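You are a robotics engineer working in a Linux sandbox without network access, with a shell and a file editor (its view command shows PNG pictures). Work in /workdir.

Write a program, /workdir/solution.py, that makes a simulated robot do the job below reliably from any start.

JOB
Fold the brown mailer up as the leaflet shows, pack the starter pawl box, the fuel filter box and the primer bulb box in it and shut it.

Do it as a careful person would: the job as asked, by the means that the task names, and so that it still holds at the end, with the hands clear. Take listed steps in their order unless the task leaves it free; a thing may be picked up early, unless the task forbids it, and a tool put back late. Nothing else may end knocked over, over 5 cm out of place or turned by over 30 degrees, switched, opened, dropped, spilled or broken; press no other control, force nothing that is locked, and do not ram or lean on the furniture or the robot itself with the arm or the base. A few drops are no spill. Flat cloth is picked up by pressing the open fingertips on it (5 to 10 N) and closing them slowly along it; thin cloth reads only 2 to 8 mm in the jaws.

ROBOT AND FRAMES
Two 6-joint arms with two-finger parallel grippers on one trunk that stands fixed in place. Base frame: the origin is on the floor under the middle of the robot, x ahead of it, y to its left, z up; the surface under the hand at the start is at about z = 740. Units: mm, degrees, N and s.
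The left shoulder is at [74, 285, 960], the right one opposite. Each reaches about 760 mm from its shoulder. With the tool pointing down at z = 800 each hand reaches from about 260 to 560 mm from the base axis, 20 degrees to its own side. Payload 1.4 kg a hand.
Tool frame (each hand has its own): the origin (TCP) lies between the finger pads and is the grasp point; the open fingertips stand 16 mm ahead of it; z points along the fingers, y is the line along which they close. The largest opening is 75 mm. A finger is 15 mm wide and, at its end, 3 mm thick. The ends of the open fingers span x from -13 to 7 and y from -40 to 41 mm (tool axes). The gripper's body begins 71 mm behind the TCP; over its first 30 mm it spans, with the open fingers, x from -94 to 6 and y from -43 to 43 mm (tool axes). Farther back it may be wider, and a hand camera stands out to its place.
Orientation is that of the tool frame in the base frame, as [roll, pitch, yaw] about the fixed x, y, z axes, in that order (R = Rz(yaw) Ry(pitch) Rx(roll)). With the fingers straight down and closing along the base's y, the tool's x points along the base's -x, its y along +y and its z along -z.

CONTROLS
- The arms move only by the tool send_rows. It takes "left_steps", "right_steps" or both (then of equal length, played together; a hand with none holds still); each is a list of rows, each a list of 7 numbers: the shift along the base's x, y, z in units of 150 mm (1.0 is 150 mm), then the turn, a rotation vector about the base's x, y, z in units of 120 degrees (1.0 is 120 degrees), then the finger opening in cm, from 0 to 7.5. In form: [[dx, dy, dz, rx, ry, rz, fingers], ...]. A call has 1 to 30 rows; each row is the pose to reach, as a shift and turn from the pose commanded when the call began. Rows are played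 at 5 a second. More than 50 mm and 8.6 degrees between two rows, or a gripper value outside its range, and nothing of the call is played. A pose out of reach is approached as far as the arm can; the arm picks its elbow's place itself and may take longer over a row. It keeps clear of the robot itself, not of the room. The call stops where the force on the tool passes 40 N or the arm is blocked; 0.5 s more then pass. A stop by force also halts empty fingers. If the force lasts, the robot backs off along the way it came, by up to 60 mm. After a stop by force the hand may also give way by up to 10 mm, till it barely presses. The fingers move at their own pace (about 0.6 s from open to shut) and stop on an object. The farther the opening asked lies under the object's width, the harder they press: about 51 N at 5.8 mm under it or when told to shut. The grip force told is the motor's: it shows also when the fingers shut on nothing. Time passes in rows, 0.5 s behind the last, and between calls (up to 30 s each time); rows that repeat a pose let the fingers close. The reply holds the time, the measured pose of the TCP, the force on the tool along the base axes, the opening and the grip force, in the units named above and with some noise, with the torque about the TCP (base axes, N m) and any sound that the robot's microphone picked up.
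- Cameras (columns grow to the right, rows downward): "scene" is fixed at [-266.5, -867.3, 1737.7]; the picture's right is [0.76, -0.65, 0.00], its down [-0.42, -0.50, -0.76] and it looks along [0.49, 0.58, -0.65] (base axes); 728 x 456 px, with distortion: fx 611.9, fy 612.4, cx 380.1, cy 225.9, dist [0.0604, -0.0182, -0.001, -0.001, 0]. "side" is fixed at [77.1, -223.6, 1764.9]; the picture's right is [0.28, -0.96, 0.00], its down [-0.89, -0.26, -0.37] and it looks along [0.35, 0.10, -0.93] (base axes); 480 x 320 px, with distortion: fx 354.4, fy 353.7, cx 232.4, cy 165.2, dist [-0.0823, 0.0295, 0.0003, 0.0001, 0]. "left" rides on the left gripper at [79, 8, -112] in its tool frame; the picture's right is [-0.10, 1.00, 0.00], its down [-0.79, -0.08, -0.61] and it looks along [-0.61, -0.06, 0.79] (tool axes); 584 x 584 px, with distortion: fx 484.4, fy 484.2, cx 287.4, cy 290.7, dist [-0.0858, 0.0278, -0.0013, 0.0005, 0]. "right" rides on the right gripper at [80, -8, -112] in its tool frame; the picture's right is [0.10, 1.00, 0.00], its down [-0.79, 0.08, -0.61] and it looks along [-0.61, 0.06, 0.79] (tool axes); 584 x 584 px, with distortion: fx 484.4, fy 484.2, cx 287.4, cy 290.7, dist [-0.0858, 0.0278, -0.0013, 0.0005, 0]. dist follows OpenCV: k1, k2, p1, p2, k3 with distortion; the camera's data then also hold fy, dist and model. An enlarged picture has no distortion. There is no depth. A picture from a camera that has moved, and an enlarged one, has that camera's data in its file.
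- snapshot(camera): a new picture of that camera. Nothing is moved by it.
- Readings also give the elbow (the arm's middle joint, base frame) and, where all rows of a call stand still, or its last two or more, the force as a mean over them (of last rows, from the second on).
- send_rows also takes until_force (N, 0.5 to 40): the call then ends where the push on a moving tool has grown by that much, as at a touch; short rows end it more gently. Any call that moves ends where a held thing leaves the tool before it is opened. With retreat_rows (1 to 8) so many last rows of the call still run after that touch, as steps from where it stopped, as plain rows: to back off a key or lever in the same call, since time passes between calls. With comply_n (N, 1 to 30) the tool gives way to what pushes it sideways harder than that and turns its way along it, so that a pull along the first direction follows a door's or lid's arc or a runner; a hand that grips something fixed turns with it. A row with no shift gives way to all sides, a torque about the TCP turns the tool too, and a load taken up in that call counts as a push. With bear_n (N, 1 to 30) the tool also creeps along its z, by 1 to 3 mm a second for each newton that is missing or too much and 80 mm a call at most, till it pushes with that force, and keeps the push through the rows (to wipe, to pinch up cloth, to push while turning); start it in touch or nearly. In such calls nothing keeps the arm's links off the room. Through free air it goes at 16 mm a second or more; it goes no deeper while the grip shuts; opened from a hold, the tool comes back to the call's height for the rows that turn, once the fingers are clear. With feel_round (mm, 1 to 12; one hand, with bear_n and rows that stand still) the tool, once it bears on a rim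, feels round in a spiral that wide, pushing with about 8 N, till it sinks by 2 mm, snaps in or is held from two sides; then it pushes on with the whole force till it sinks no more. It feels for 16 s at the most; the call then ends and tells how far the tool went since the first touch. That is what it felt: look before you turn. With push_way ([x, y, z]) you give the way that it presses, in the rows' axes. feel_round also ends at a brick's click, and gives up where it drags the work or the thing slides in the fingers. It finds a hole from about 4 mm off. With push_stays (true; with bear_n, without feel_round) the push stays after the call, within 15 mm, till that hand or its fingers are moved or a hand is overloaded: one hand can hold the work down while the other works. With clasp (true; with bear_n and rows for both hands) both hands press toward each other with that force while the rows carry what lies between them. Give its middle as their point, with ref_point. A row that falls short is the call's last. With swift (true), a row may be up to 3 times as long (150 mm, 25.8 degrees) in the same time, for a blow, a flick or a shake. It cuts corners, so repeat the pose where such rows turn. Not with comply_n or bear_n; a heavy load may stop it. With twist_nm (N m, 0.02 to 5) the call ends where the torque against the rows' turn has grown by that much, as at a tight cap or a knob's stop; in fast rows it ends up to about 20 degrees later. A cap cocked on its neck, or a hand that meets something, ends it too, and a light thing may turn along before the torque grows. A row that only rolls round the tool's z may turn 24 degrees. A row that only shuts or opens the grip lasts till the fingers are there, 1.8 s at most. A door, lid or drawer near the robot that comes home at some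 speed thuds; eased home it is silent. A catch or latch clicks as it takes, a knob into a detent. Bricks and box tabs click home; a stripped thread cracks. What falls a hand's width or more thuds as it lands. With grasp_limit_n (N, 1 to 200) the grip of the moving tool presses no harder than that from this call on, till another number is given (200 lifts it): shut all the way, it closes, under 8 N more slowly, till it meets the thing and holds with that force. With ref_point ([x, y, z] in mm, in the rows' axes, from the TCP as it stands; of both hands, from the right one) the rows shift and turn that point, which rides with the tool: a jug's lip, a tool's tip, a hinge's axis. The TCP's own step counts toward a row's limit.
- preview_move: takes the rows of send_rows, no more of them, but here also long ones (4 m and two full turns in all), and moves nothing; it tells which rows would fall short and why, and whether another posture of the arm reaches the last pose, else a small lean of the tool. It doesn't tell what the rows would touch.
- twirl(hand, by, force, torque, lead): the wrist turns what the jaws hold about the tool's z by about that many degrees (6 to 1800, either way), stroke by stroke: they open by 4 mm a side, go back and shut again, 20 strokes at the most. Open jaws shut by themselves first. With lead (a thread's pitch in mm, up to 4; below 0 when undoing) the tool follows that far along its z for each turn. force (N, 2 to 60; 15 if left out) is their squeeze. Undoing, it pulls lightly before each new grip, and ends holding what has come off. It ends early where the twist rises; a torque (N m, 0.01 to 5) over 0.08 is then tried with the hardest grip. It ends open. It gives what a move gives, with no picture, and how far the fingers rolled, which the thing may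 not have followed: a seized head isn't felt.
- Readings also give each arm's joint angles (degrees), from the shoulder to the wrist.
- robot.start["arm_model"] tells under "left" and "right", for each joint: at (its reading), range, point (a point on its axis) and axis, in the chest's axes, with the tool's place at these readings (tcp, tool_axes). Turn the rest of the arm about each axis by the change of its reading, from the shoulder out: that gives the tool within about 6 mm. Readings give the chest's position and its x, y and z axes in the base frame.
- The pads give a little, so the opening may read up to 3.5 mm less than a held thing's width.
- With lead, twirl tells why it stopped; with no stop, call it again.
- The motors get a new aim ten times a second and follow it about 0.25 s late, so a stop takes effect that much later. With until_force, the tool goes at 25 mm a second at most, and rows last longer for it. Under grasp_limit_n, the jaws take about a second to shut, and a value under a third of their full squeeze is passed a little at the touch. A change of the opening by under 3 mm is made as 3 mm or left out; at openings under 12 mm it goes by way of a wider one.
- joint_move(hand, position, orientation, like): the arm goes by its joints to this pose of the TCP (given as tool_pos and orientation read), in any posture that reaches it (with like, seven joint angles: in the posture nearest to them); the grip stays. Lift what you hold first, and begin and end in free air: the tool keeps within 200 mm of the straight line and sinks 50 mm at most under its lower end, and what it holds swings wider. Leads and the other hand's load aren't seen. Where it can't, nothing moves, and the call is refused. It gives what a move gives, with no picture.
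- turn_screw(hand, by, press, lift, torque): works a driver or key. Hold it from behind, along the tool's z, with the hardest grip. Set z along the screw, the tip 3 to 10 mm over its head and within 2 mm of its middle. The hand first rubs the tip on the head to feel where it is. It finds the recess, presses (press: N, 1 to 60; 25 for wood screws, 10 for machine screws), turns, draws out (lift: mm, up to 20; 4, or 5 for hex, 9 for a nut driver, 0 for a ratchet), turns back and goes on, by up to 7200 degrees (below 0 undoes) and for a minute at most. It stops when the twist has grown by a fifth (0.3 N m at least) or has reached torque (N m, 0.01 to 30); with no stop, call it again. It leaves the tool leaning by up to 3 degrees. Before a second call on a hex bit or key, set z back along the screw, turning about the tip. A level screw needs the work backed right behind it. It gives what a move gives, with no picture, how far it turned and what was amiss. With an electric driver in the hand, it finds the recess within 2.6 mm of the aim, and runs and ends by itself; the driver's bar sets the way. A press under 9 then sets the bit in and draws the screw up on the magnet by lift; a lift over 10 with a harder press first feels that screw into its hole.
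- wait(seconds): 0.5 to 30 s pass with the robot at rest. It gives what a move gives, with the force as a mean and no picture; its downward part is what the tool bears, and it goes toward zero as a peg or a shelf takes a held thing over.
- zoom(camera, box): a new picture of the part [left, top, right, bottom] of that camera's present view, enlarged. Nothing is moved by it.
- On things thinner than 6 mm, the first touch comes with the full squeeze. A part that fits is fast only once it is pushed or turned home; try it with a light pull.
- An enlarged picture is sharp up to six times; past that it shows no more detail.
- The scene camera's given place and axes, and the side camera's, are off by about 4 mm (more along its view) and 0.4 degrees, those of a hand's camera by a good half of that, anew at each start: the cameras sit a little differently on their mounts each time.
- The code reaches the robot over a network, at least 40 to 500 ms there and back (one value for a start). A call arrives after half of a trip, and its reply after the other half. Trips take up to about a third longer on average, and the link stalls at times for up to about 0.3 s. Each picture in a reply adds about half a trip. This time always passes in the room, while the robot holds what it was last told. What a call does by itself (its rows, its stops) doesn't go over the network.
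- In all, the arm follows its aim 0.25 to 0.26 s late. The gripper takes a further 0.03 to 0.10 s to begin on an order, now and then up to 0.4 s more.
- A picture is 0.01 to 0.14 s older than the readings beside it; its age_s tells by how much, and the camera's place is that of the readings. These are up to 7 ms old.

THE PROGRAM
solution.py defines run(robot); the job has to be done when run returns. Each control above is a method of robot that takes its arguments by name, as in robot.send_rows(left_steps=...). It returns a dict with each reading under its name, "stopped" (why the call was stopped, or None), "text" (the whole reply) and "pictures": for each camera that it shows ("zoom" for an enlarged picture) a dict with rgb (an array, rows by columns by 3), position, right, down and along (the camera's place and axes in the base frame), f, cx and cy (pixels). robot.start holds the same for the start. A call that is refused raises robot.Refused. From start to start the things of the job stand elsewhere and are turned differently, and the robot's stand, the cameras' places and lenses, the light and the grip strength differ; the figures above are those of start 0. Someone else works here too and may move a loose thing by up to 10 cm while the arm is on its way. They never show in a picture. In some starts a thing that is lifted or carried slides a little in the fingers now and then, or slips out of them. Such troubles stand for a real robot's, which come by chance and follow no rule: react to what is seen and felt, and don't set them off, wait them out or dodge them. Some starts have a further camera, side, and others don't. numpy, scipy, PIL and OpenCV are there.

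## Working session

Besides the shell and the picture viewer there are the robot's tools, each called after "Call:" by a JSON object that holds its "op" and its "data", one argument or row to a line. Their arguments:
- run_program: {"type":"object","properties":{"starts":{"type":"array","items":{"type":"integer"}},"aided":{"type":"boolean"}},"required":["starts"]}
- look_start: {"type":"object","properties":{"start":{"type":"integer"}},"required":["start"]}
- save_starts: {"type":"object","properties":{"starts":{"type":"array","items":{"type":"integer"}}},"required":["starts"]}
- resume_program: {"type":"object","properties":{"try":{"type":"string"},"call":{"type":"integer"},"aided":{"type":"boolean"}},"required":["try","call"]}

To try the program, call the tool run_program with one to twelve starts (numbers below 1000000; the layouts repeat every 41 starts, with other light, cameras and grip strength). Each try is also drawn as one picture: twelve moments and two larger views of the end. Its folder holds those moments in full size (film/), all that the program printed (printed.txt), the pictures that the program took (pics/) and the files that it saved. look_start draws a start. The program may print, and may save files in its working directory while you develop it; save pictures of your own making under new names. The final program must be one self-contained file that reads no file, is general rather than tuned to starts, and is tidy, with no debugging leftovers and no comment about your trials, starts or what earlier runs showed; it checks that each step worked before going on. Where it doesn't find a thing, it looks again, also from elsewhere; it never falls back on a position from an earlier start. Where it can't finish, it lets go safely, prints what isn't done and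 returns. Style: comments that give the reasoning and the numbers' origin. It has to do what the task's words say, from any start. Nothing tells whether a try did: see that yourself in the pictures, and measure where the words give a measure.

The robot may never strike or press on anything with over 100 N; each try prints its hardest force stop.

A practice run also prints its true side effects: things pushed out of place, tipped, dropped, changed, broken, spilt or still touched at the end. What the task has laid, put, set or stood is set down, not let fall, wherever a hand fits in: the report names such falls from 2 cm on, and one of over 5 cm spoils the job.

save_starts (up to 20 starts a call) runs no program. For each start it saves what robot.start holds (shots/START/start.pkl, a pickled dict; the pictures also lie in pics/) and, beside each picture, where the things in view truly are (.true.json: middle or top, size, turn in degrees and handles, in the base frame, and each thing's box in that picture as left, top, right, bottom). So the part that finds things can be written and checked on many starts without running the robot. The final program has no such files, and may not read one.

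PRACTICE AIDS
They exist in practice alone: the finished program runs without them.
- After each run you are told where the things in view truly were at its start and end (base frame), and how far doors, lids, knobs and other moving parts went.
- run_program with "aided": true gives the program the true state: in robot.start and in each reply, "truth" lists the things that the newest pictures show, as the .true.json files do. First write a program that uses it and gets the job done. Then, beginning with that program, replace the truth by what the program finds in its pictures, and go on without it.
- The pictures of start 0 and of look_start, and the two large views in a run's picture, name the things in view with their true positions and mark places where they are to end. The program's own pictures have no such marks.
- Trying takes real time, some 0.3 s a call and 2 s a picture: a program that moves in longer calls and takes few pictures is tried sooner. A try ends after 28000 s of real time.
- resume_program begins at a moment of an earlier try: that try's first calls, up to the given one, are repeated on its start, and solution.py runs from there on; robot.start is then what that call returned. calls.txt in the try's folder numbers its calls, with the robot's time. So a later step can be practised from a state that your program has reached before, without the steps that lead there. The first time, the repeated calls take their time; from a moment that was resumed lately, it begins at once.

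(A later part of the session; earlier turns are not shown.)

Call:
{"op": "run_program", "data": {
  "starts": [41,42,44,45,46,47,48,49,50,51,52,53],
  "aided": true
}}

```text
start 41: the program ran to its end; ended at 97 s after 53 calls; force stops 0; side effects: none; picture: runs/082_start41/film.png
truly, at the start (base frame, mm): brown mailer middle [355.0, -188.0, 741.0], turned -112.0 degrees; starter pawl box middle [293.0, 105.0, 751.0], turned -110.0 degrees; brown mailer inside top [359.0, -190.0, 743.0], turned -112.0 degrees; fuel filter box middle [525.0, 61.0, 752.0], turned 7.0 degrees; primer bulb box middle [555.0, -469.0, 750.0], turned -143.0 degrees; brown mailer right outer wall middle [308.0, -309.0, 741.0], turned to -0.0 degrees (shut 90.0, open 0.0); brown mailer right front ear middle [231.0, -268.0, 741.0], turned to -0.0 degrees (shut 90.0, open 0.0); brown mailer right wall top middle [295.0, -342.0, 741.0], turned to 0.0 degrees (shut 90.0, open 0.0); brown mailer left front ear middle [319.0, -45.0, 741.0], turned to -0.0 degrees (shut 90.0, open 0.0); brown mailer right inner wall middle [282.0, -374.0, 741.0], turned to 0.0 degrees (shut 90.0, open 0.0); brown mailer front wall middle [274.0, -156.0, 741.0], turned to 0.0 degrees (shut 90.0, open 0.0); brown mailer right back ear middle [392.0, -332.0, 741.0], turned to 0.0 degrees (shut 90.0, open 0.0); brown mailer back wall middle [437.0, -221.0, 741.0], turned to -0.0 degrees (shut 90.0, open 0.0); brown mailer left wall top middle [416.0, -35.0, 741.0], turned to 0.0 degrees (shut 90.0, open 0.0); brown mailer left outer wall middle [403.0, -68.0, 741.0], turned to -0.0 degrees (shut 90.0, open 0.0); brown mailer left inner wall middle [429.0, -3.0, 741.0], turned to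 0.0 degrees (shut 90.0, open 0.0)
truly, at the end (base frame, mm): brown mailer middle [355.0, -188.0, 741.0], turned -112.0 degrees; starter pawl box middle [293.0, 105.0, 751.0], turned -110.0 degrees; brown mailer inside top [359.0, -190.0, 743.0], turned -112.0 degrees; fuel filter box middle [525.0, 61.0, 752.0], turned 7.0 degrees; primer bulb box middle [555.0, -469.0, 750.0], turned -143.0 degrees; brown mailer back wall middle [437.0, -221.0, 741.0], turned to -0.0 degrees (shut 90.0, open 0.0); brown mailer right outer wall middle [308.0, -309.0, 741.0], turned to -0.0 degrees (shut 90.0, open 0.0); brown mailer front wall middle [274.0, -156.0, 741.0], turned to 0.0 degrees (shut 90.0, open 0.0); brown mailer right back ear middle [392.0, -332.0, 741.0], turned to 0.0 degrees (shut 90.0, open 0.0); brown mailer right front ear middle [231.0, -268.0, 741.0], turned to -0.0 degrees (shut 90.0, open 0.0); brown mailer right wall top middle [295.0, -342.0, 741.0], turned to 0.0 degrees (shut 90.0, open 0.0); brown mailer left outer wall middle [403.0, -68.0, 741.0], turned to -0.0 degrees (shut 90.0, open 0.0); brown mailer lid middle [518.0, -253.0, 741.0], turned to -0.0 degrees (shut 90.0, open 0.0); brown mailer left back ear middle [480.0, -109.0, 741.0], turned to 0.0 degrees (shut 90.0, open 0.0); brown mailer right inner wall middle [282.0, -374.0, 741.0], turned to 0.0 degrees (shut 90.0, open 0.0); brown mailer left front ear middle [319.0, -45.0, 741.0], turned to -0.0 degrees (shut 90.0, open 0.0)
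truly, parts that move: brown mailer right outer wall turns from 90 (shut) to 0 (open) degrees: -0 at the start, -0 to -0 on the way, -0 at the end; brown mailer right front ear turns from 90 (shut) to 0 (open) degrees: -0 at the start, -0 to -0 on the way, -0 at the end; brown mailer right wall top turns from 90 (shut) to 0 (open) degrees: 0 at the start, 0 to 0 on the way, 0 at the end; brown mailer left front ear turns from 90 (shut) to 0 (open) degrees: -0 at the start, -0 to -0 on the way, -0 at the end; brown mailer right inner wall turns from 90 (shut) to 0 (open) degrees: 0 at the start, 0 to 0 on the way, 0 at the end; brown mailer front wall turns from 90 (shut) to 0 (open) degrees: 0 at the start, 0 to 0 on the way, 0 at the end; brown mailer right back ear turns from 90 (shut) to 0 (open) degrees: 0 at the start, 0 to 0 on the way, 0 at the end; brown mailer back wall turns from 90 (shut) to 0 (open) degrees: -0 at the start, -0 to -0 on the way, -0 at the end

start 42: the program ran to its end; ended at 95 s after 53 calls; force stops 0; side effects: none; picture: runs/082_start42/film.png
truly, at the start (base frame, mm): brown mailer middle [434.0, -120.0, 741.0], turned -112.0 degrees; starter pawl box middle [461.0, 239.0, 751.0], turned -129.0 degrees; brown mailer inside top [438.0, -122.0, 743.0], turned -112.0 degrees; fuel filter box middle [360.0, 203.0, 752.0], turned -105.0 degrees; primer bulb box middle [481.0, -471.0, 750.0], turned 18.0 degrees; brown mailer left front ear middle [398.0, 23.0, 741.0], turned to -0.0 degrees (shut 90.0, open 0.0); brown mailer front wall middle [353.0, -88.0, 741.0], turned to 0.0 degrees (shut 90.0, open 0.0); brown mailer right front ear middle [309.0, -200.0, 741.0], turned to -0.0 degrees (shut 90.0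, open 0.0); brown mailer right outer wall middle [386.0, -241.0, 741.0], turned to -0.0 degrees (shut 90.0, open 0.0); brown mailer right wall top middle [373.0, -273.0, 741.0], turned to 0.0 degrees (shut 90.0, open 0.0); brown mailer left outer wall middle [482.0, 1.0, 741.0], turned to -0.0 degrees (shut 90.0, open 0.0); brown mailer right inner wall middle [361.0, -305.0, 741.0], turned to 0.0 degrees (shut 90.0, open 0.0); brown mailer left wall top middle [495.0, 33.0, 741.0], turned to 0.0 degrees (shut 90.0, open 0.0); brown mailer left inner wall middle [508.0, 65.0, 741.0], turned to 0.0 degrees (shut 90.0, open 0.0); brown mailer right back ear middle [470.0, -264.0, 741.0], turned to 0.0 degrees (shut 90.0, open 0.0); brown mailer back wall middle [516.0, -153.0, 741.0], turned to -0.0 degrees (shut 90.0, open 0.0)
truly, at the end (base frame, mm): brown mailer middle [434.0, -120.0, 741.0], turned -112.0 degrees; starter pawl box middle [461.0, 239.0, 751.0], turned -129.0 degrees; brown mailer inside top [438.0, -122.0, 743.0], turned -112.0 degrees; fuel filter box middle [360.0, 203.0, 752.0], turned -105.0 degrees; primer bulb box middle [481.0, -471.0, 750.0], turned 18.0 degrees; brown mailer right outer wall middle [386.0, -241.0, 741.0], turned to -0.0 degrees (shut 90.0, open 0.0); brown mailer right front ear middle [309.0, -200.0, 741.0], turned to -0.0 degrees (shut 90.0, open 0.0); brown mailer right wall top middle [373.0, -273.0, 741.0], turned to 0.0 degrees (shut 90.0, open 0.0); brown mailer right inner wall middle [361.0, -305.0, 741.0], turned to 0.0 degrees (shut 90.0, open 0.0); brown mailer right back ear middle [470.0, -264.0, 741.0], turned to 0.0 degrees (shut 90.0, open 0.0); brown mailer front wall middle [353.0, -88.0, 741.0],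 turned to 0.0 degrees (shut 90.0, open 0.0); brown mailer back wall middle [516.0, -153.0, 741.0], turned to -0.0 degrees (shut 90.0, open 0.0); brown mailer left front ear middle [398.0, 23.0, 741.0], turned to -0.0 degrees (shut 90.0, open 0.0); brown mailer right lid wing middle [556.0, -287.0, 741.0], turned to 0.0 degrees (shut 90.0, open 0.0); brown mailer left inner wall middle [508.0, 65.0, 741.0], turned to 0.0 degrees (shut 90.0, open 0.0); brown mailer left wall top middle [495.0, 33.0, 741.0], turned to 0.0 degrees (shut 90.0, open 0.0)
truly, parts that move: brown mailer left front ear turns from 90 (shut) to 0 (open) degrees: -0 at the start, -0 to -0 on the way, -0 at the end; brown mailer front wall turns from 90 (shut) to 0 (open) degrees: 0 at the start, 0 to 0 on the way, 0 at the end; brown mailer right front ear turns from 90 (shut) to 0 (open) degrees: -0 at the start, -0 to -0 on the way, -0 at the end; brown mailer right outer wall turns from 90 (shut) to 0 (open) degrees: -0 at the start, -0 to -0 on the way, -0 at the end; brown mailer right wall top turns from 90 (shut) to 0 (open) degrees: 0 at the start, 0 to 0 on the way, 0 at the end; brown mailer left outer wall turns from 90 (shut) to 0 (open) degrees: -0 at the start, -0 to -0 on the way, -0 at the end; brown mailer right inner wall turns from 90 (shut) to 0 (open) degrees: 0 at the start, 0 to 0 on the way, 0 at the end; brown mailer left wall top turns from 90 (shut) to 0 (open) degrees: 0 at the start, 0 to 0 on the way, 0 at the end

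start 44: the program ran to its end; ended at 106 s after 53 calls; force stops 0; side effects: none; picture: runs/082_start44/film.png
truly, at the start (base frame, mm): brown mailer middle [440.0, -225.0, 741.0], turned -58.0 degrees; starter pawl box middle [491.0, 197.0, 751.0], turned -70.0 degrees; brown mailer inside top [443.0, -223.0, 743.0], turned -58.0 degrees; fuel filter box middle [394.0, 303.0, 752.0], turned -64.0 degrees; primer bulb box middle [600.0, -518.0, 750.0], turned -67.0 degrees; brown mailer front wall middle [366.0, -271.0, 741.0], turned to 0.0 degrees (shut 90.0, open 0.0); brown mailer left front ear middle [303.0, -169.0, 741.0], turned to -0.0 degrees (shut 90.0, open 0.0); brown mailer left outer wall middle [371.0, -114.0, 741.0], turned to -0.0 degrees (shut 90.0, open 0.0); brown mailer right front ear middle [430.0, -372.0, 741.0], turned to -0.0 degrees (shut 90.0, open 0.0); brown mailer left wall top middle [353.0, -85.0, 741.0], turned to 0.0 degrees (shut 90.0, open 0.0); brown mailer left inner wall middle [335.0, -56.0, 741.0], turned to 0.0 degrees (shut 90.0, open 0.0); brown mailer right outer wall middle [509.0, -335.0, 741.0], turned to -0.0 degrees (shut 90.0, open 0.0); brown mailer back wall middle [515.0, -178.0, 741.0], turned to -0.0 degrees (shut 90.0, open 0.0); brown mailer left back ear middle [450.0, -77.0, 741.0], turned to 0.0 degrees (shut 90.0, open 0.0); brown mailer right wall top middle [527.0, -365.0, 741.0], turned to 0.0 degrees (shut 90.0, open 0.0); brown mailer right back ear middle [577.0, -281.0, 741.0], turned to 0.0 degrees (shut 90.0, open 0.0)
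truly, at the end (base frame, mm): brown mailer middle [440.0, -225.0, 741.0], turned -58.0 degrees; starter pawl box middle [491.0, 197.0, 751.0], turned -70.0 degrees; brown mailer inside top [443.0, -223.0, 743.0], turned -58.0 degrees; fuel filter box middle [394.0, 303.0, 752.0], turned -64.0 degrees; primer bulb box middle [600.0, -518.0, 750.0], turned -67.0 degrees; brown mailer front wall middle [366.0, -271.0, 741.0], turned to 0.0 degrees (shut 90.0, open 0.0); brown mailer left front ear middle [303.0, -169.0, 741.0], turned to -0.0 degrees (shut 90.0, open 0.0); brown mailer left outer wall middle [371.0, -114.0, 741.0], turned to -0.0 degrees (shut 90.0, open 0.0); brown mailer left wall top middle [353.0, -85.0, 741.0], turned to 0.0 degrees (shut 90.0, open 0.0); brown mailer back wall middle [515.0, -178.0, 741.0], turned to -0.0 degrees (shut 90.0, open 0.0); brown mailer left inner wall middle [335.0, -56.0, 741.0], turned to 0.0 degrees (shut 90.0, open 0.0); brown mailer left back ear middle [450.0, -77.0, 741.0], turned to 0.0 degrees (shut 90.0, open 0.0); brown mailer right front ear middle [430.0, -372.0, 741.0], turned to -0.0 degrees (shut 90.0, open 0.0); brown mailer right outer wall middle [509.0, -335.0, 741.0], turned to -0.0 degrees (shut 90.0, open 0.0); brown mailer right wall top middle [527.0, -365.0, 741.0], turned to 0.0 degrees (shut 90.0, open 0.0); brown mailer right back ear middle [577.0, -281.0, 741.0], turned to 0.0 degrees (shut 90.0, open 0.0)
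truly, parts that move: brown mailer front wall turns from 90 (shut) to 0 (open) degrees: 0 at the start, 0 to 0 on the way, 0 at the end; brown mailer left front ear turns from 90 (shut) to 0 (open) degrees: -0 at the start, -0 to -0 on the way, -0 at the end; brown mailer left outer wall turns from 90 (shut) to 0 (open) degrees: -0 at the start, -0 to -0 on the way, -0 at the end; brown mailer right front ear turns from 90 (shut) to 0 (open) degrees: -0 at the start, -0 to -0 on the way, -0 at the end; brown mailer left wall top turns from 90 (shut) to 0 (open) degrees: 0 at the start, 0 to 0 on the way, 0 at the end; brown mailer left inner wall turns from 90 (shut) to 0 (open) degrees: 0 at the start, 0 to 0 on the way, 0 at the end; brown mailer right outer wall turns from 90 (shut) to 0 (open) degrees: -0 at the start, -0 to -0 on the way, -0 at the end; brown mailer back wall turns from 90 (shut) to 0 (open) degrees: -0 at the start, -0 to -0 on the way, -0 at the end

start 45: the program ran to its end; ended at 91 s after 52 calls; force stops 0; side effects: none; picture: runs/082_start45/film.png
truly, at the start (base frame, mm): brown mailer middle [269.0, -171.0, 741.0], turned -102.0 degrees; starter pawl box middle [410.0, 63.0, 751.0], turned -111.0 degrees; brown mailer inside top [273.0, -172.0, 743.0], turned -102.0 degrees; fuel filter box middle [283.0, 246.0, 752.0], turned 57.0 degrees; primer bulb box middle [463.0, -578.0, 750.0], turned 18.0 degrees; brown mailer right back ear middle [328.0, -307.0, 741.0], turned to 0.0 degrees (shut 90.0, open 0.0); brown mailer right lid wing middle [416.0, -316.0, 741.0], turned to 0.0 degrees (shut 90.0, open 0.0); brown mailer right outer wall middle [241.0, -298.0, 741.0], turned to -0.0 degrees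 (shut 90.0, open 0.0); brown mailer right wall top middle [234.0, -332.0, 741.0], turned to 0.0 degrees (shut 90.0, open 0.0); brown mailer right inner wall middle [227.0, -366.0, 741.0], turned to 0.0 degrees (shut 90.0, open 0.0); brown mailer back wall middle [355.0, -190.0, 741.0], turned to -0.0 degrees (shut 90.0, open 0.0); brown mailer lid middle [439.0, -208.0, 741.0], turned to -0.0 degrees (shut 90.0, open 0.0); brown mailer right front ear middle [159.0, -270.0, 741.0], turned to -0.0 degrees (shut 90.0, open 0.0); brown mailer tuck flap middle [520.0, -226.0, 741.0], turned to -0.0 degrees (shut 90.0, open 0.0); brown mailer front wall middle [183.0, -153.0, 741.0], turned to 0.0 degrees (shut 90.0, open 0.0); brown mailer left lid wing middle [463.0, -100.0, 741.0], turned to 0.0 degrees (shut 90.0, open 0.0)
truly, at the end (base frame, mm): brown mailer middle [269.0, -171.0, 741.0], turned -102.0 degrees; starter pawl box middle [410.0, 63.0, 751.0], turned -111.0 degrees; brown mailer inside top [273.0, -172.0, 743.0], turned -102.0 degrees; fuel filter box middle [283.0, 246.0, 752.0], turned 57.0 degrees; primer bulb box middle [463.0, -578.0, 750.0], turned 18.0 degrees; brown mailer back wall middle [355.0, -190.0, 741.0], turned to -0.0 degrees (shut 90.0, open 0.0); brown mailer lid middle [439.0, -208.0, 741.0], turned to -0.0 degrees (shut 90.0, open 0.0); brown mailer right back ear middle [328.0, -307.0, 741.0], turned to 0.0 degrees (shut 90.0, open 0.0); brown mailer right lid wing middle [416.0, -316.0, 741.0], turned to 0.0 degrees (shut 90.0, open 0.0); brown mailer left back ear middle [379.0, -72.0, 741.0], turned to 0.0 degrees (shut 90.0, open 0.0); brown mailer left lid wing middle [463.0, -100.0, 741.0], turned to 0.0 degrees (shut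 90.0, open 0.0); brown mailer tuck flap middle [520.0, -226.0, 741.0], turned to -0.0 degrees (shut 90.0, open 0.0); brown mailer right outer wall middle [241.0, -298.0, 741.0], turned to -0.0 degrees (shut 90.0, open 0.0); brown mailer right wall top middle [234.0, -332.0, 741.0], turned to 0.0 degrees (shut 90.0, open 0.0); brown mailer left outer wall middle [296.0, -44.0, 741.0], turned to -0.0 degrees (shut 90.0, open 0.0); brown mailer front wall middle [183.0, -153.0, 741.0], turned to 0.0 degrees (shut 90.0, open 0.0)
truly, parts that move: brown mailer right back ear turns from 90 (shut) to 0 (open) degrees: 0 at the start, 0 to 0 on the way, 0 at the end; brown mailer right lid wing turns from 90 (shut) to 0 (open) degrees: 0 at the start, 0 to 0 on the way, 0 at the end; brown mailer right outer wall turns from 90 (shut) to 0 (open) degrees: -0 at the start, -0 to -0 on the way, -0 at the end; brown mailer right wall top turns from 90 (shut) to 0 (open) degrees: 0 at the start, 0 to 0 on the way, 0 at the end; brown mailer right inner wall turns from 90 (shut) to 0 (open) degrees: 0 at the start, 0 to 0 on the way, 0 at the end; brown mailer back wall turns from 90 (shut) to 0 (open) degrees: -0 at the start, -0 to -0 on the way, -0 at the end; brown mailer lid turns from 90 (shut) to 0 (open) degrees: -0 at the start, -0 to -0 on the way, -0 at the end; brown mailer right front ear turns from 90 (shut) to 0 (open) degrees: -0 at the start, -0 to -0 on the way, -0 at the end

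start 46: the program ran to its end; ended at 104 s after 53 calls; force stops 0; side effects: none; picture: runs/082_start46/film.png
truly, at the start (base frame, mm): brown mailer middle [361.0, -79.0, 741.0], turned -127.0 degrees; starter pawl box middle [651.0, 85.0, 751.0], turned -15.0 degrees; brown mailer inside top [364.0, -82.0, 743.0], turned -127.0 degrees; fuel filter box middle [286.0, 221.0, 752.0], turned -111.0 degrees; primer bulb box middle [522.0, -359.0, 750.0], turned 24.0 degrees; brown mailer right back ear middle [357.0, -227.0, 741.0], turned to 0.0 degrees (shut 90.0, open 0.0); brown mailer left front ear middle [365.0, 69.0, 741.0], turned to -0.0 degrees (shut 90.0, open 0.0); brown mailer back wall middle [431.0, -133.0, 741.0], turned to -0.0 degrees (shut 90.0, open 0.0); brown mailer right outer wall middle [282.0, -183.0, 741.0], turned to -0.0 degrees (shut 90.0, open 0.0); brown mailer right lid wing middle [433.0, -273.0, 741.0], turned to 0.0 degrees (shut 90.0, open 0.0); brown mailer right wall top middle [261.0, -210.0, 741.0], turned to 0.0 degrees (shut 90.0, open 0.0); brown mailer front wall middle [291.0, -26.0, 741.0], turned to 0.0 degrees (shut 90.0, open 0.0); brown mailer lid middle [500.0, -185.0, 741.0], turned to -0.0 degrees (shut 90.0, open 0.0); brown mailer left outer wall middle [440.0, 24.0, 741.0], turned to -0.0 degrees (shut 90.0, open 0.0); brown mailer left wall top middle [461.0, 52.0, 741.0], turned to 0.0 degrees (shut 90.0, open 0.0); brown mailer right inner wall middle [240.0, -238.0, 741.0], turned to 0.0 degrees (shut 90.0, open 0.0)
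truly, at the end (base frame, mm): brown mailer middle [361.0, -79.0, 741.0], turned -127.0 degrees; starter pawl box middle [651.0, 85.0, 751.0], turned -15.0 degrees; brown mailer inside top [364.0, -82.0, 743.0], turned -127.0 degrees; fuel filter box middle [286.0, 221.0, 752.0], turned -111.0 degrees; primer bulb box middle [522.0, -359.0, 750.0], turned 24.0 degrees; brown mailer right back ear middle [357.0, -227.0, 741.0], turned to 0.0 degrees (shut 90.0, open 0.0); brown mailer right lid wing middle [433.0, -273.0, 741.0], turned to 0.0 degrees (shut 90.0, open 0.0); brown mailer right outer wall middle [282.0, -183.0, 741.0], turned to -0.0 degrees (shut 90.0, open 0.0); brown mailer back wall middle [431.0, -133.0, 741.0], turned to -0.0 degrees (shut 90.0, open 0.0); brown mailer right wall top middle [261.0, -210.0, 741.0], turned to 0.0 degrees (shut 90.0, open 0.0); brown mailer lid middle [500.0, -185.0, 741.0], turned to -0.0 degrees (shut 90.0, open 0.0); brown mailer right inner wall middle [240.0, -238.0, 741.0], turned to 0.0 degrees (shut 90.0, open 0.0); brown mailer left front ear middle [365.0, 69.0, 741.0], turned to -0.0 degrees (shut 90.0, open 0.0); brown mailer left inner wall middle [482.0, 79.0, 741.0], turned to 0.0 degrees (shut 90.0, open 0.0); brown mailer left wall top middle [461.0, 52.0, 741.0], turned to 0.0 degrees (shut 90.0, open 0.0); brown mailer right front ear middle [219.0, -122.0, 741.0], turned to -0.0 degrees (shut 90.0, open 0.0)
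truly, parts that move: brown mailer right back ear turns from 90 (shut) to 0 (open) degrees: 0 at the start, 0 to 0 on the way, 0 at the end; brown mailer left front ear turns from 90 (shut) to 0 (open) degrees: -0 at the start, -0 to -0 on the way, -0 at the end; brown mailer back wall turns from 90 (shut) to 0 (open) degrees: -0 at the start, -0 to -0 on the way, -0 at the end; brown mailer right outer wall turns from 90 (shut) to 0 (open) degrees: -0 at the start, -0 to -0 on the way, -0 at the end; brown mailer right lid wing turns from 90 (shut) to 0 (open) degrees: 0 at the start, 0 to 0 on the way, 0 at the end; brown mailer right wall top turns from 90 (shut) to 0 (open) degrees: 0 at the start, 0 to 0 on the way, 0 at the end; brown mailer front wall turns from 90 (shut) to 0 (open) degrees: 0 at the start, 0 to 0 on the way, 0 at the end; brown mailer lid turns from 90 (shut) to 0 (open) degrees: -0 at the start, -0 to -0 on the way, -0 at the end

start 47: the program ran to its end; ended at 98 s after 53 calls; force stops 0; side effects: none; picture: runs/082_start47/film.png
truly, at the start (base frame, mm): brown mailer middle [401.0, -264.0, 741.0], turned 46.0 degrees; starter pawl box middle [326.0, 58.0, 751.0], turned -97.0 degrees; brown mailer inside top [398.0, -261.0, 743.0], turned 46.0 degrees; fuel filter box middle [486.0, 42.0, 752.0], turned -88.0 degrees; primer bulb box middle [4.0, -571.0, 750.0], turned 76.0 degrees; brown mailer tuck flap middle [215.0, -87.0, 741.0], turned to -0.0 degrees (shut 90.0, open 0.0); brown mailer right lid wing middle [350.0, -64.0, 741.0], turned to 0.0 degrees (shut 90.0, open 0.0); brown mailer lid middle [275.0, -144.0, 741.0], turned to -0.0 degrees (shut 90.0, open 0.0); brown mailer right back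 ear middle [421.0, -118.0, 741.0], turned to 0.0 degrees (shut 90.0, open 0.0); brown mailer left wall top middle [287.0, -384.0, 741.0], turned to 0.0 degrees (shut 90.0, open 0.0); brown mailer left outer wall middle [311.0, -358.0, 741.0], turned to -0.0 degrees (shut 90.0, open 0.0); brown mailer left inner wall middle [264.0, -408.0, 741.0], turned to 0.0 degrees (shut 90.0, open 0.0); brown mailer back wall middle [337.0, -203.0, 741.0], turned to -0.0 degrees (shut 90.0, open 0.0); brown mailer left back ear middle [255.0, -291.0, 741.0], turned to 0.0 degrees (shut 90.0, open 0.0); brown mailer left lid wing middle [198.0, -223.0, 741.0], turned to 0.0 degrees (shut 90.0, open 0.0); brown mailer left front ear middle [381.0, -411.0, 741.0], turned to -0.0 degrees (shut 90.0, open 0.0)
truly, at the end (base frame, mm): brown mailer middle [401.0, -264.0, 741.0], turned 46.0 degrees; starter pawl box middle [326.0, 58.0, 751.0], turned -97.0 degrees; brown mailer inside top [398.0, -261.0, 743.0], turned 46.0 degrees; fuel filter box middle [486.0, 42.0, 752.0], turned -88.0 degrees; primer bulb box middle [4.0, -571.0, 750.0], turned 76.0 degrees; brown mailer back wall middle [337.0, -203.0, 741.0], turned to -0.0 degrees (shut 90.0, open 0.0); brown mailer right back ear middle [421.0, -118.0, 741.0], turned to 0.0 degrees (shut 90.0, open 0.0); brown mailer lid middle [275.0, -144.0, 741.0], turned to -0.0 degrees (shut 90.0, open 0.0); brown mailer right outer wall middle [491.0, -170.0, 741.0], turned to -0.0 degrees (shut 90.0, open 0.0); brown mailer left back ear middle [255.0, -291.0, 741.0], turned to 0.0 degrees (shut 90.0, open 0.0); brown mailer front wall middle [464.0, -325.0, 741.0], turned to 0.0 degrees (shut 90.0, open 0.0); brown mailer right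 lid wing middle [350.0, -64.0, 741.0], turned to 0.0 degrees (shut 90.0, open 0.0); brown mailer left outer wall middle [311.0, -358.0, 741.0], turned to -0.0 degrees (shut 90.0, open 0.0); brown mailer right wall top middle [515.0, -145.0, 741.0], turned to 0.0 degrees (shut 90.0, open 0.0); brown mailer right front ear middle [546.0, -237.0, 741.0], turned to -0.0 degrees (shut 90.0, open 0.0); brown mailer left lid wing middle [198.0, -223.0, 741.0], turned to 0.0 degrees (shut 90.0, open 0.0)
truly, parts that move: brown mailer tuck flap turns from 90 (shut) to 0 (open) degrees: -0 at the start, -0 to -0 on the way, -0 at the end; brown mailer right lid wing turns from 90 (shut) to 0 (open) degrees: 0 at the start, 0 to 0 on the way, 0 at the end; brown mailer lid turns from 90 (shut) to 0 (open) degrees: -0 at the start, -0 to -0 on the way, -0 at the end; brown mailer right back ear turns from 90 (shut) to 0 (open) degrees: 0 at the start, 0 to 0 on the way, 0 at the end; brown mailer left wall top turns from 90 (shut) to 0 (open) degrees: 0 at the start, 0 to 0 on the way, 0 at the end; brown mailer left outer wall turns from 90 (shut) to 0 (open) degrees: -0 at the start, -0 to -0 on the way, -0 at the end; brown mailer left inner wall turns from 90 (shut) to 0 (open) degrees: 0 at the start, 0 to 0 on the way, 0 at the end; brown mailer back wall turns from 90 (shut) to 0 (open) degrees: -0 at the start, -0 to -0 on the way, -0 at the end

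start 48: the program ran to its end; ended at 101 s after 53 calls; force stops 0; side effects: none; picture: runs/082_start48/film.png
truly, at the start (base frame, mm): brown mailer middle [443.0, 27.0, 741.0], turned -122.0 degrees; starter pawl box middle [673.0, 148.0, 751.0], turned -107.0 degrees; brown mailer inside top [446.0, 25.0, 743.0], turned -122.0 degrees; fuel filter box middle [668.0, 280.0, 752.0], turned 132.0 degrees; primer bulb box middle [401.0, -428.0, 750.0], turned -128.0 degrees; brown mailer right inner wall middle [337.0, -142.0, 741.0], turned to 0.0 degrees (shut 90.0, open 0.0); brown mailer right wall top middle [355.0, -113.0, 741.0], turned to 0.0 degrees (shut 90.0, open 0.0); brown mailer right outer wall middle [374.0, -83.0, 741.0], turned to -0.0 degrees (shut 90.0, open 0.0); brown mailer right front ear middle [306.0, -29.0, 741.0], turned to -0.0 degrees (shut 90.0, open 0.0); brown mailer right back ear middle [453.0, -121.0, 741.0], turned to 0.0 degrees (shut 90.0, open 0.0); brown mailer front wall middle [368.0, 74.0, 741.0], turned to 0.0 degrees (shut 90.0, open 0.0); brown mailer left front ear middle [433.0, 175.0, 741.0], turned to -0.0 degrees (shut 90.0, open 0.0); brown mailer back wall middle [518.0, -20.0, 741.0], turned to -0.0 degrees (shut 90.0, open 0.0); brown mailer right lid wing middle [532.0, -159.0, 741.0], turned to 0.0 degrees (shut 90.0, open 0.0); brown mailer left outer wall middle [512.0, 137.0, 741.0], turned to -0.0 degrees (shut 90.0, open 0.0); brown mailer left wall top middle [530.0, 167.0, 741.0], turned to 0.0 degrees (shut 90.0, open 0.0)
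truly, at the end (base frame, mm): brown mailer middle [443.0, 27.0, 741.0], turned -122.0 degrees; starter pawl box middle [673.0, 148.0, 751.0], turned -107.0 degrees; brown mailer inside top [446.0, 25.0, 743.0], turned -122.0 degrees; fuel filter box middle [668.0, 280.0, 752.0], turned 132.0 degrees; primer bulb box middle [401.0, -428.0, 750.0], turned -128.0 degrees; brown mailer left front ear middle [433.0, 175.0, 741.0], turned to -0.0 degrees (shut 90.0, open 0.0); brown mailer right inner wall middle [337.0, -142.0, 741.0], turned to 0.0 degrees (shut 90.0, open 0.0); brown mailer right wall top middle [355.0, -113.0, 741.0], turned to 0.0 degrees (shut 90.0, open 0.0); brown mailer right back ear middle [453.0, -121.0, 741.0], turned to 0.0 degrees (shut 90.0, open 0.0); brown mailer right outer wall middle [374.0, -83.0, 741.0], turned to -0.0 degrees (shut 90.0, open 0.0); brown mailer front wall middle [368.0, 74.0, 741.0], turned to 0.0 degrees (shut 90.0, open 0.0); brown mailer left outer wall middle [512.0, 137.0, 741.0], turned to -0.0 degrees (shut 90.0, open 0.0); brown mailer left wall top middle [530.0, 167.0, 741.0], turned to 0.0 degrees (shut 90.0, open 0.0); brown mailer right lid wing middle [532.0, -159.0, 741.0], turned to 0.0 degrees (shut 90.0, open 0.0); brown mailer left inner wall middle [548.0, 196.0, 741.0], turned to 0.0 degrees (shut 90.0, open 0.0); brown mailer right front ear middle [306.0, -29.0, 741.0], turned to -0.0 degrees (shut 90.0, open 0.0)
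truly, parts that move: brown mailer right inner wall turns from 90 (shut) to 0 (open) degrees: 0 at the start, 0 to 0 on the way, 0 at the end; brown mailer right wall top turns from 90 (shut) to 0 (open) degrees: 0 at the start, 0 to 0 on the way, 0 at the end; brown mailer right outer wall turns from 90 (shut) to 0 (open) degrees: -0 at the start, -0 to -0 on the way, -0 at the end; brown mailer right front ear turns from 90 (shut) to 0 (open) degrees: -0 at the start, -0 to -0 on the way, -0 at the end; brown mailer right back ear turns from 90 (shut) to 0 (open) degrees: 0 at the start, 0 to 0 on the way, 0 at the end; brown mailer front wall turns from 90 (shut) to 0 (open) degrees: 0 at the start, 0 to 0 on the way, 0 at the end; brown mailer left front ear turns from 90 (shut) to 0 (open) degrees: -0 at the start, -0 to -0 on the way, -0 at the end; brown mailer back wall turns from 90 (shut) to 0 (open) degrees: -0 at the start, -0 to -0 on the way, -0 at the end

start 49: the program ran to its end; ended at 99 s after 53 calls; force stops 0; side effects: none; picture: runs/082_start49/film.png
truly, at the start (base frame, mm): brown mailer middle [503.0, -150.0, 741.0], turned 73.0 degrees; starter pawl box middle [501.0, 184.0, 751.0], turned -128.0 degrees; brown mailer inside top [500.0, -148.0, 743.0], turned 73.0 degrees; fuel filter box middle [410.0, 218.0, 752.0], turned -85.0 degrees; primer bulb box middle [381.0, -434.0, 750.0], turned -176.0 degrees; brown mailer left back ear middle [386.0, -239.0, 741.0], turned to 0.0 degrees (shut 90.0, open 0.0); brown mailer left wall top middle [455.0, -307.0, 741.0], turned to 0.0 degrees (shut 90.0, open 0.0); brown mailer left lid wing middle [304.0, -204.0, 741.0], turned to 0.0 degrees (shut 90.0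, open 0.0); brown mailer left inner wall middle [445.0, -340.0, 741.0], turned to 0.0 degrees (shut 90.0, open 0.0); brown mailer left outer wall middle [465.0, -274.0, 741.0], turned to -0.0 degrees (shut 90.0, open 0.0); brown mailer right lid wing middle [369.0, 7.0, 741.0], turned to 0.0 degrees (shut 90.0, open 0.0); brown mailer tuck flap middle [258.0, -74.0, 741.0], turned to -0.0 degrees (shut 90.0, open 0.0); brown mailer lid middle [337.0, -99.0, 741.0], turned to -0.0 degrees (shut 90.0, open 0.0); brown mailer back wall middle [419.0, -124.0, 741.0], turned to -0.0 degrees (shut 90.0, open 0.0); brown mailer left front ear middle [551.0, -290.0, 741.0], turned to -0.0 degrees (shut 90.0, open 0.0); brown mailer right back ear middle [456.0, -9.0, 741.0], turned to 0.0 degrees (shut 90.0, open 0.0)
truly, at the end (base frame, mm): brown mailer middle [503.0, -150.0, 741.0], turned 73.0 degrees; starter pawl box middle [501.0, 184.0, 751.0], turned -128.0 degrees; brown mailer inside top [500.0, -148.0, 743.0], turned 73.0 degrees; fuel filter box middle [410.0, 218.0, 752.0], turned -85.0 degrees; primer bulb box middle [381.0, -434.0, 750.0], turned -176.0 degrees; brown mailer left back ear middle [386.0, -239.0, 741.0], turned to 0.0 degrees (shut 90.0, open 0.0); brown mailer left lid wing middle [304.0, -204.0, 741.0], turned to 0.0 degrees (shut 90.0, open 0.0); brown mailer back wall middle [419.0, -124.0, 741.0], turned to -0.0 degrees (shut 90.0, open 0.0); brown mailer left outer wall middle [465.0, -274.0, 741.0], turned to -0.0 degrees (shut 90.0, open 0.0); brown mailer lid middle [337.0, -99.0, 741.0], turned to -0.0 degrees (shut 90.0, open 0.0); brown mailer left wall top middle [455.0, -307.0, 741.0], turned to 0.0 degrees (shut 90.0, open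 0.0); brown mailer left inner wall middle [445.0, -340.0, 741.0], turned to 0.0 degrees (shut 90.0, open 0.0); brown mailer tuck flap middle [258.0, -74.0, 741.0], turned to -0.0 degrees (shut 90.0, open 0.0); brown mailer left front ear middle [551.0, -290.0, 741.0], turned to -0.0 degrees (shut 90.0, open 0.0); brown mailer right lid wing middle [369.0, 7.0, 741.0], turned to 0.0 degrees (shut 90.0, open 0.0); brown mailer right back ear middle [456.0, -9.0, 741.0], turned to 0.0 degrees (shut 90.0, open 0.0)
truly, parts that move: brown mailer left back ear turns from 90 (shut) to 0 (open) degrees: 0 at the start, 0 to 0 on the way, 0 at the end; brown mailer left wall top turns from 90 (shut) to 0 (open) degrees: 0 at the start, 0 to 0 on the way, 0 at the end; brown mailer left lid wing turns from 90 (shut) to 0 (open) degrees: 0 at the start, 0 to 0 on the way, 0 at the end; brown mailer left inner wall turns from 90 (shut) to 0 (open) degrees: 0 at the start, 0 to 0 on the way, 0 at the end; brown mailer left outer wall turns from 90 (shut) to 0 (open) degrees: -0 at the start, -0 to -0 on the way, -0 at the end; brown mailer right lid wing turns from 90 (shut) to 0 (open) degrees: 0 at the start, 0 to 0 on the way, 0 at the end; brown mailer tuck flap turns from 90 (shut) to 0 (open) degrees: -0 at the start, -0 to -0 on the way, -0 at the end; brown mailer lid turns from 90 (shut) to 0 (open) degrees: -0 at the start, -0 to -0 on the way, -0 at the end

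start 50: the program ran to its end; ended at 106 s after 52 calls; force stops 0; side effects: none; picture: runs/082_start50/film.png
truly, at the start (base frame, mm): brown mailer middle [442.0, -167.0, 741.0], turned 81.0 degrees; starter pawl box middle [240.0, 219.0, 751.0], turned 115.0 degrees; brown mailer inside top [438.0, -166.0, 743.0], turned 81.0 degrees; fuel filter box middle [538.0, 249.0, 752.0], turned -26.0 degrees; primer bulb box middle [330.0, -476.0, 750.0], turned 30.0 degrees; brown mailer left back ear middle [337.0, -271.0, 741.0], turned to 0.0 degrees (shut 90.0, open 0.0); brown mailer right lid wing middle [287.0, -30.0, 741.0], turned to 0.0 degrees (shut 90.0, open 0.0); brown mailer left outer wall middle [421.0, -295.0, 741.0], turned to -0.0 degrees (shut 90.0, open 0.0); brown mailer left wall top middle [415.0, -330.0, 741.0], turned to 0.0 degrees (shut 90.0, open 0.0); brown mailer back wall middle [355.0, -153.0, 741.0], turned to -0.0 degrees (shut 90.0, open 0.0); brown mailer left inner wall middle [410.0, -364.0, 741.0], turned to 0.0 degrees (shut 90.0, open 0.0); brown mailer left lid wing middle [252.0, -247.0, 741.0], turned to 0.0 degrees (shut 90.0, open 0.0); brown mailer right back ear middle [376.0, -35.0, 741.0], turned to 0.0 degrees (shut 90.0, open 0.0); brown mailer left front ear middle [508.0, -299.0, 741.0], turned to -0.0 degrees (shut 90.0, open 0.0); brown mailer lid middle [270.0, -139.0, 741.0], turned to -0.0 degrees (shut 90.0, open 0.0); brown mailer front wall middle [529.0, -181.0, 741.0], turned to 0.0 degrees (shut 90.0, open 0.0)
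truly, at the end (base frame, mm): brown mailer middle [442.0, -167.0, 741.0], turned 81.0 degrees; starter pawl box middle [240.0, 219.0, 751.0], turned 115.0 degrees; brown mailer inside top [438.0, -166.0, 743.0], turned 81.0 degrees; fuel filter box middle [538.0, 249.0, 752.0], turned -26.0 degrees; primer bulb box middle [330.0, -476.0, 750.0], turned 30.0 degrees; brown mailer back wall middle [355.0, -153.0, 741.0], turned to -0.0 degrees (shut 90.0, open 0.0); brown mailer left back ear middle [337.0, -271.0, 741.0], turned to 0.0 degrees (shut 90.0, open 0.0); brown mailer left outer wall middle [421.0, -295.0, 741.0], turned to -0.0 degrees (shut 90.0, open 0.0); brown mailer left lid wing middle [252.0, -247.0, 741.0], turned to 0.0 degrees (shut 90.0, open 0.0); brown mailer left wall top middle [415.0, -330.0, 741.0], turned to 0.0 degrees (shut 90.0, open 0.0); brown mailer lid middle [270.0, -139.0, 741.0], turned to -0.0 degrees (shut 90.0, open 0.0); brown mailer left inner wall middle [410.0, -364.0, 741.0], turned to 0.0 degrees (shut 90.0, open 0.0); brown mailer left front ear middle [508.0, -299.0, 741.0], turned to -0.0 degrees (shut 90.0, open 0.0); brown mailer front wall middle [529.0, -181.0, 741.0], turned to 0.0 degrees (shut 90.0, open 0.0); brown mailer right back ear middle [376.0, -35.0, 741.0], turned to 0.0 degrees (shut 90.0, open 0.0); brown mailer right outer wall middle [463.0, -39.0, 741.0], turned to -0.0 degrees (shut 90.0, open 0.0)
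truly, parts that move: brown mailer left back ear turns from 90 (shut) to 0 (open) degrees: 0 at the start, 0 to 0 on the way, 0 at the end; brown mailer right lid wing turns from 90 (shut) to 0 (open) degrees: 0 at the start, 0 to 0 on the way, 0 at the end; brown mailer left outer wall turns from 90 (shut) to 0 (open) degrees: -0 at the start, -0 to -0 on the way, -0 at the end; brown mailer left wall top turns from 90 (shut) to 0 (open) degrees: 0 at the start, 0 to 0 on the way, 0 at the end; brown mailer back wall turns from 90 (shut) to 0 (open) degrees: -0 at the start, -0 to -0 on the way, -0 at the end; brown mailer left inner wall turns from 90 (shut) to 0 (open) degrees: 0 at the start, 0 to 0 on the way, 0 at the end; brown mailer left lid wing turns from 90 (shut) to 0 (open) degrees: 0 at the start, 0 to 0 on the way, 0 at the end; brown mailer right back ear turns from 90 (shut) to 0 (open) degrees: 0 at the start, 0 to 0 on the way, 0 at the end

start 51: the program ran to its end; ended at 80 s after 52 calls; force stops 0; side effects: none; picture: runs/082_start51/film.png
truly, at the start (base frame, mm): brown mailer middle [510.0, 74.0, 741.0], turned 70.0 degrees; starter pawl box middle [399.0, 372.0, 751.0], turned -46.0 degrees; brown mailer inside top [507.0, 76.0, 743.0], turned 70.0 degrees; fuel filter box middle [286.0, 340.0, 752.0], turned -58.0 degrees; primer bulb box middle [257.0, -258.0, 750.0], turned -77.0 degrees; brown mailer right lid wing middle [383.0, 237.0, 741.0], turned to 0.0 degrees (shut 90.0, open 0.0); brown mailer tuck flap middle [268.0, 161.0, 741.0], turned to -0.0 degrees (shut 90.0, open 0.0); brown mailer lid middle [346.0, 133.0, 741.0], turned to -0.0 degrees (shut 90.0, open 0.0); brown mailer right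 back ear middle [469.0, 217.0, 741.0], turned to 0.0 degrees (shut 90.0, open 0.0); brown mailer back wall middle [427.0, 104.0, 741.0], turned to -0.0 degrees (shut 90.0, open 0.0); brown mailer left lid wing middle [309.0, 30.0, 741.0], turned to 0.0 degrees (shut 90.0, open 0.0); brown mailer left back ear middle [388.0, -9.0, 741.0], turned to 0.0 degrees (shut 90.0, open 0.0); brown mailer right outer wall middle [554.0, 197.0, 741.0], turned to -0.0 degrees (shut 90.0, open 0.0); brown mailer right wall top middle [566.0, 230.0, 741.0], turned to 0.0 degrees (shut 90.0, open 0.0); brown mailer left inner wall middle [443.0, -113.0, 741.0], turned to 0.0 degrees (shut 90.0, open 0.0); brown mailer right inner wall middle [578.0, 262.0, 741.0], turned to 0.0 degrees (shut 90.0, open 0.0)
truly, at the end (base frame, mm): brown mailer middle [510.0, 74.0, 741.0], turned 70.0 degrees; starter pawl box middle [399.0, 372.0, 751.0], turned -46.0 degrees; brown mailer inside top [507.0, 76.0, 743.0], turned 70.0 degrees; fuel filter box middle [286.0, 340.0, 752.0], turned -58.0 degrees; primer bulb box middle [257.0, -258.0, 750.0], turned -77.0 degrees; brown mailer right lid wing middle [383.0, 237.0, 741.0], turned to 0.0 degrees (shut 90.0, open 0.0); brown mailer lid middle [346.0, 133.0, 741.0], turned to -0.0 degrees (shut 90.0, open 0.0); brown mailer right back ear middle [469.0, 217.0, 741.0], turned to 0.0 degrees (shut 90.0, open 0.0); brown mailer tuck flap middle [268.0, 161.0, 741.0], turned to -0.0 degrees (shut 90.0, open 0.0); brown mailer back wall middle [427.0, 104.0, 741.0], turned to -0.0 degrees (shut 90.0, open 0.0); brown mailer left inner wall middle [443.0, -113.0, 741.0], turned to 0.0 degrees (shut 90.0, open 0.0); brown mailer left wall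 top middle [455.0, -81.0, 741.0], turned to 0.0 degrees (shut 90.0, open 0.0); brown mailer right outer wall middle [554.0, 197.0, 741.0], turned to -0.0 degrees (shut 90.0, open 0.0); brown mailer left lid wing middle [309.0, 30.0, 741.0], turned to 0.0 degrees (shut 90.0, open 0.0); brown mailer left outer wall middle [467.0, -48.0, 741.0], turned to -0.0 degrees (shut 90.0, open 0.0); brown mailer right wall top middle [566.0, 230.0, 741.0], turned to 0.0 degrees (shut 90.0, open 0.0)
truly, parts that move: brown mailer right lid wing turns from 90 (shut) to 0 (open) degrees: 0 at the start, 0 to 0 on the way, 0 at the end; brown mailer tuck flap turns from 90 (shut) to 0 (open) degrees: -0 at the start, -0 to -0 on the way, -0 at the end; brown mailer lid turns from 90 (shut) to 0 (open) degrees: -0 at the start, -0 to -0 on the way, -0 at the end; brown mailer right back ear turns from 90 (shut) to 0 (open) degrees: 0 at the start, 0 to 0 on the way, 0 at the end; brown mailer back wall turns from 90 (shut) to 0 (open) degrees: -0 at the start, -0 to -0 on the way, -0 at the end; brown mailer left lid wing turns from 90 (shut) to 0 (open) degrees: 0 at the start, 0 to 0 on the way, 0 at the end; brown mailer left back ear turns from 90 (shut) to 0 (open) degrees: 0 at the start, 0 to 0 on the way, 0 at the end; brown mailer right outer wall turns from 90 (shut) to 0 (open) degrees: -0 at the start, -0 to -0 on the way, -0 at the end

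start 52: the program ran to its end; ended at 113 s after 52 calls; force stops 0; side effects: none; picture: runs/082_start52/film.png
truly, at the start (base frame, mm): brown mailer middle [428.0, -149.0, 741.0], turned -49.0 degrees; starter pawl box middle [504.0, 232.0, 751.0], turned -22.0 degrees; brown mailer inside top [431.0, -146.0, 743.0], turned -49.0 degrees; fuel filter box middle [690.0, 108.0, 752.0], turned 56.0 degrees; primer bulb box middle [656.0, -369.0, 750.0], turned 124.0 degrees; brown mailer front wall middle [362.0, -206.0, 741.0], turned to 0.0 degrees (shut 90.0, open 0.0); brown mailer left front ear middle [284.0, -115.0, 741.0], turned to -0.0 degrees (shut 90.0, open 0.0); brown mailer right front ear middle [441.0, -296.0, 741.0], turned to -0.0 degrees (shut 90.0, open 0.0); brown mailer left outer wall middle [343.0, -50.0, 741.0], turned to -0.0 degrees (shut 90.0, open 0.0); brown mailer right outer wall middle [513.0, -247.0, 741.0], turned to -0.0 degrees (shut 90.0, open 0.0); brown mailer left wall top middle [320.0, -24.0, 741.0], turned to 0.0 degrees (shut 90.0, open 0.0); brown mailer right wall top middle [536.0, -273.0, 741.0], turned to 0.0 degrees (shut 90.0, open 0.0); brown mailer back wall middle [495.0, -91.0, 741.0], turned to -0.0 degrees (shut 90.0, open 0.0); brown mailer left inner wall middle [298.0, 2.0, 741.0], turned to 0.0 degrees (shut 90.0, open 0.0); brown mailer right inner wall middle [558.0, -299.0, 741.0], turned to 0.0 degrees (shut 90.0, open 0.0); brown mailer left back ear middle [415.0, -1.0, 741.0], turned to 0.0 degrees (shut 90.0, open 0.0)
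truly, at the end (base frame, mm): brown mailer middle [428.0, -149.0, 741.0], turned -49.0 degrees; starter pawl box middle [504.0, 232.0, 751.0], turned -22.0 degrees; brown mailer inside top [431.0, -146.0, 743.0], turned -49.0 degrees; fuel filter box middle [690.0, 108.0, 752.0], turned 56.0 degrees; primer bulb box middle [656.0, -369.0, 750.0], turned 124.0 degrees; brown mailer front wall middle [362.0, -206.0, 741.0], turned to 0.0 degrees (shut 90.0, open 0.0); brown mailer right front ear middle [441.0, -296.0, 741.0], turned to -0.0 degrees (shut 90.0, open 0.0); brown mailer left front ear middle [284.0, -115.0, 741.0], turned to -0.0 degrees (shut 90.0, open 0.0); brown mailer right outer wall middle [513.0, -247.0, 741.0], turned to -0.0 degrees (shut 90.0, open 0.0); brown mailer left outer wall middle [343.0, -50.0, 741.0], turned to -0.0 degrees (shut 90.0, open 0.0); brown mailer back wall middle [495.0, -91.0, 741.0], turned to -0.0 degrees (shut 90.0, open 0.0); brown mailer right wall top middle [536.0, -273.0, 741.0], turned to 0.0 degrees (shut 90.0, open 0.0); brown mailer right back ear middle [572.0, -183.0, 741.0], turned to 0.0 degrees (shut 90.0, open 0.0); brown mailer left wall top middle [320.0, -24.0, 741.0], turned to 0.0 degrees (shut 90.0, open 0.0); brown mailer right inner wall middle [558.0, -299.0, 741.0], turned to 0.0 degrees (shut 90.0, open 0.0); brown mailer left lid wing middle [488.0, 49.0, 741.0], turned to 0.0 degrees (shut 90.0, open 0.0)
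truly, parts that move: brown mailer front wall turns from 90 (shut) to 0 (open) degrees: 0 at the start, 0 to 0 on the way, 0 at the end; brown mailer left front ear turns from 90 (shut) to 0 (open) degrees: -0 at the start, -0 to -0 on the way, -0 at the end; brown mailer right front ear turns from 90 (shut) to 0 (open) degrees: -0 at the start, -0 to -0 on the way, -0 at the end; brown mailer left outer wall turns from 90 (shut) to 0 (open) degrees: -0 at the start, -0 to -0 on the way, -0 at the end; brown mailer right outer wall turns from 90 (shut) to 0 (open) degrees: -0 at the start, -0 to -0 on the way, -0 at the end; brown mailer left wall top turns from 90 (shut) to 0 (open) degrees: 0 at the start, 0 to 0 on the way, 0 at the end; brown mailer right wall top turns from 90 (shut) to 0 (open) degrees: 0 at the start, 0 to 0 on the way, 0 at the end; brown mailer back wall turns from 90 (shut) to 0 (open) degrees: -0 at the start, -0 to -0 on the way, -0 at the end

start 53: the program ran to its end; ended at 87 s after 53 calls; force stops 0; side effects: none; picture: runs/082_start53/film.png
truly, at the start (base frame, mm): brown mailer middle [382.0, -94.0, 741.0], turned -35.0 degrees; starter pawl box middle [292.0, 168.0, 751.0], turned -72.0 degrees; brown mailer inside top [384.0, -91.0, 743.0], turned -35.0 degrees; fuel filter box middle [390.0, 296.0, 752.0], turned 65.0 degrees; primer bulb box middle [468.0, -318.0, 750.0], turned 77.0 degrees; brown mailer front wall middle [332.0, -166.0, 741.0], turned to 0.0 degrees (shut 90.0, open 0.0); brown mailer left back ear middle [334.0, 46.0, 741.0], turned to 0.0 degrees (shut 90.0, open 0.0); brown mailer left lid wing middle [392.0, 113.0, 741.0], turned to 0.0 degrees (shut 90.0, open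 0.0); brown mailer left front ear middle [234.0, -96.0, 741.0], turned to -0.0 degrees (shut 90.0, open 0.0); brown mailer left outer wall middle [276.0, -19.0, 741.0], turned to -0.0 degrees (shut 90.0, open 0.0); brown mailer left wall top middle [247.0, 1.0, 741.0], turned to 0.0 degrees (shut 90.0, open 0.0); brown mailer left inner wall middle [219.0, 20.0, 741.0], turned to 0.0 degrees (shut 90.0, open 0.0); brown mailer back wall middle [433.0, -22.0, 741.0], turned to -0.0 degrees (shut 90.0, open 0.0); brown mailer right front ear middle [431.0, -234.0, 741.0], turned to -0.0 degrees (shut 90.0, open 0.0); brown mailer lid middle [482.0, 49.0, 741.0], turned to -0.0 degrees (shut 90.0, open 0.0); brown mailer right outer wall middle [489.0, -168.0, 741.0], turned to -0.0 degrees (shut 90.0, open 0.0)
truly, at the end (base frame, mm): brown mailer middle [382.0, -94.0, 741.0], turned -35.0 degrees; starter pawl box middle [292.0, 168.0, 751.0], turned -72.0 degrees; brown mailer inside top [384.0, -91.0, 743.0], turned -35.0 degrees; fuel filter box middle [390.0, 296.0, 752.0], turned 65.0 degrees; primer bulb box middle [468.0, -318.0, 750.0], turned 77.0 degrees; brown mailer front wall middle [332.0, -166.0, 741.0], turned to 0.0 degrees (shut 90.0, open 0.0); brown mailer right front ear middle [431.0, -234.0, 741.0], turned to -0.0 degrees (shut 90.0, open 0.0); brown mailer left lid wing middle [392.0, 113.0, 741.0], turned to 0.0 degrees (shut 90.0, open 0.0); brown mailer right outer wall middle [489.0, -168.0, 741.0], turned to -0.0 degrees (shut 90.0, open 0.0); brown mailer right wall top middle [517.0, -188.0, 741.0], turned to 0.0 degrees (shut 90.0, open 0.0); brown mailer left back ear middle [334.0, 46.0, 741.0], turned to 0.0 degrees (shut 90.0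, open 0.0); brown mailer left front ear middle [234.0, -96.0, 741.0], turned to -0.0 degrees (shut 90.0, open 0.0); brown mailer right inner wall middle [545.0, -208.0, 741.0], turned to 0.0 degrees (shut 90.0, open 0.0); brown mailer tuck flap middle [530.0, 117.0, 741.0], turned to -0.0 degrees (shut 90.0, open 0.0); brown mailer lid middle [482.0, 49.0, 741.0], turned to -0.0 degrees (shut 90.0, open 0.0); brown mailer right back ear middle [530.0, -92.0, 741.0], turned to 0.0 degrees (shut 90.0, open 0.0)
truly, parts that move: brown mailer front wall turns from 90 (shut) to 0 (open) degrees: 0 at the start, 0 to 0 on the way, 0 at the end; brown mailer left back ear turns from 90 (shut) to 0 (open) degrees: 0 at the start, 0 to 0 on the way, 0 at the end; brown mailer left lid wing turns from 90 (shut) to 0 (open) degrees: 0 at the start, 0 to 0 on the way, 0 at the end; brown mailer left front ear turns from 90 (shut) to 0 (open) degrees: -0 at the start, -0 to -0 on the way, -0 at the end; brown mailer left outer wall turns from 90 (shut) to 0 (open) degrees: -0 at the start, -0 to -0 on the way, -0 at the end; brown mailer left wall top turns from 90 (shut) to 0 (open) degrees: 0 at the start, 0 to 0 on the way, 0 at the end; brown mailer left inner wall turns from 90 (shut) to 0 (open) degrees: 0 at the start, 0 to 0 on the way, 0 at the end; brown mailer back wall turns from 90 (shut) to 0 (open) degrees: -0 at the start, -0 to -0 on the way, -0 at the end
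```

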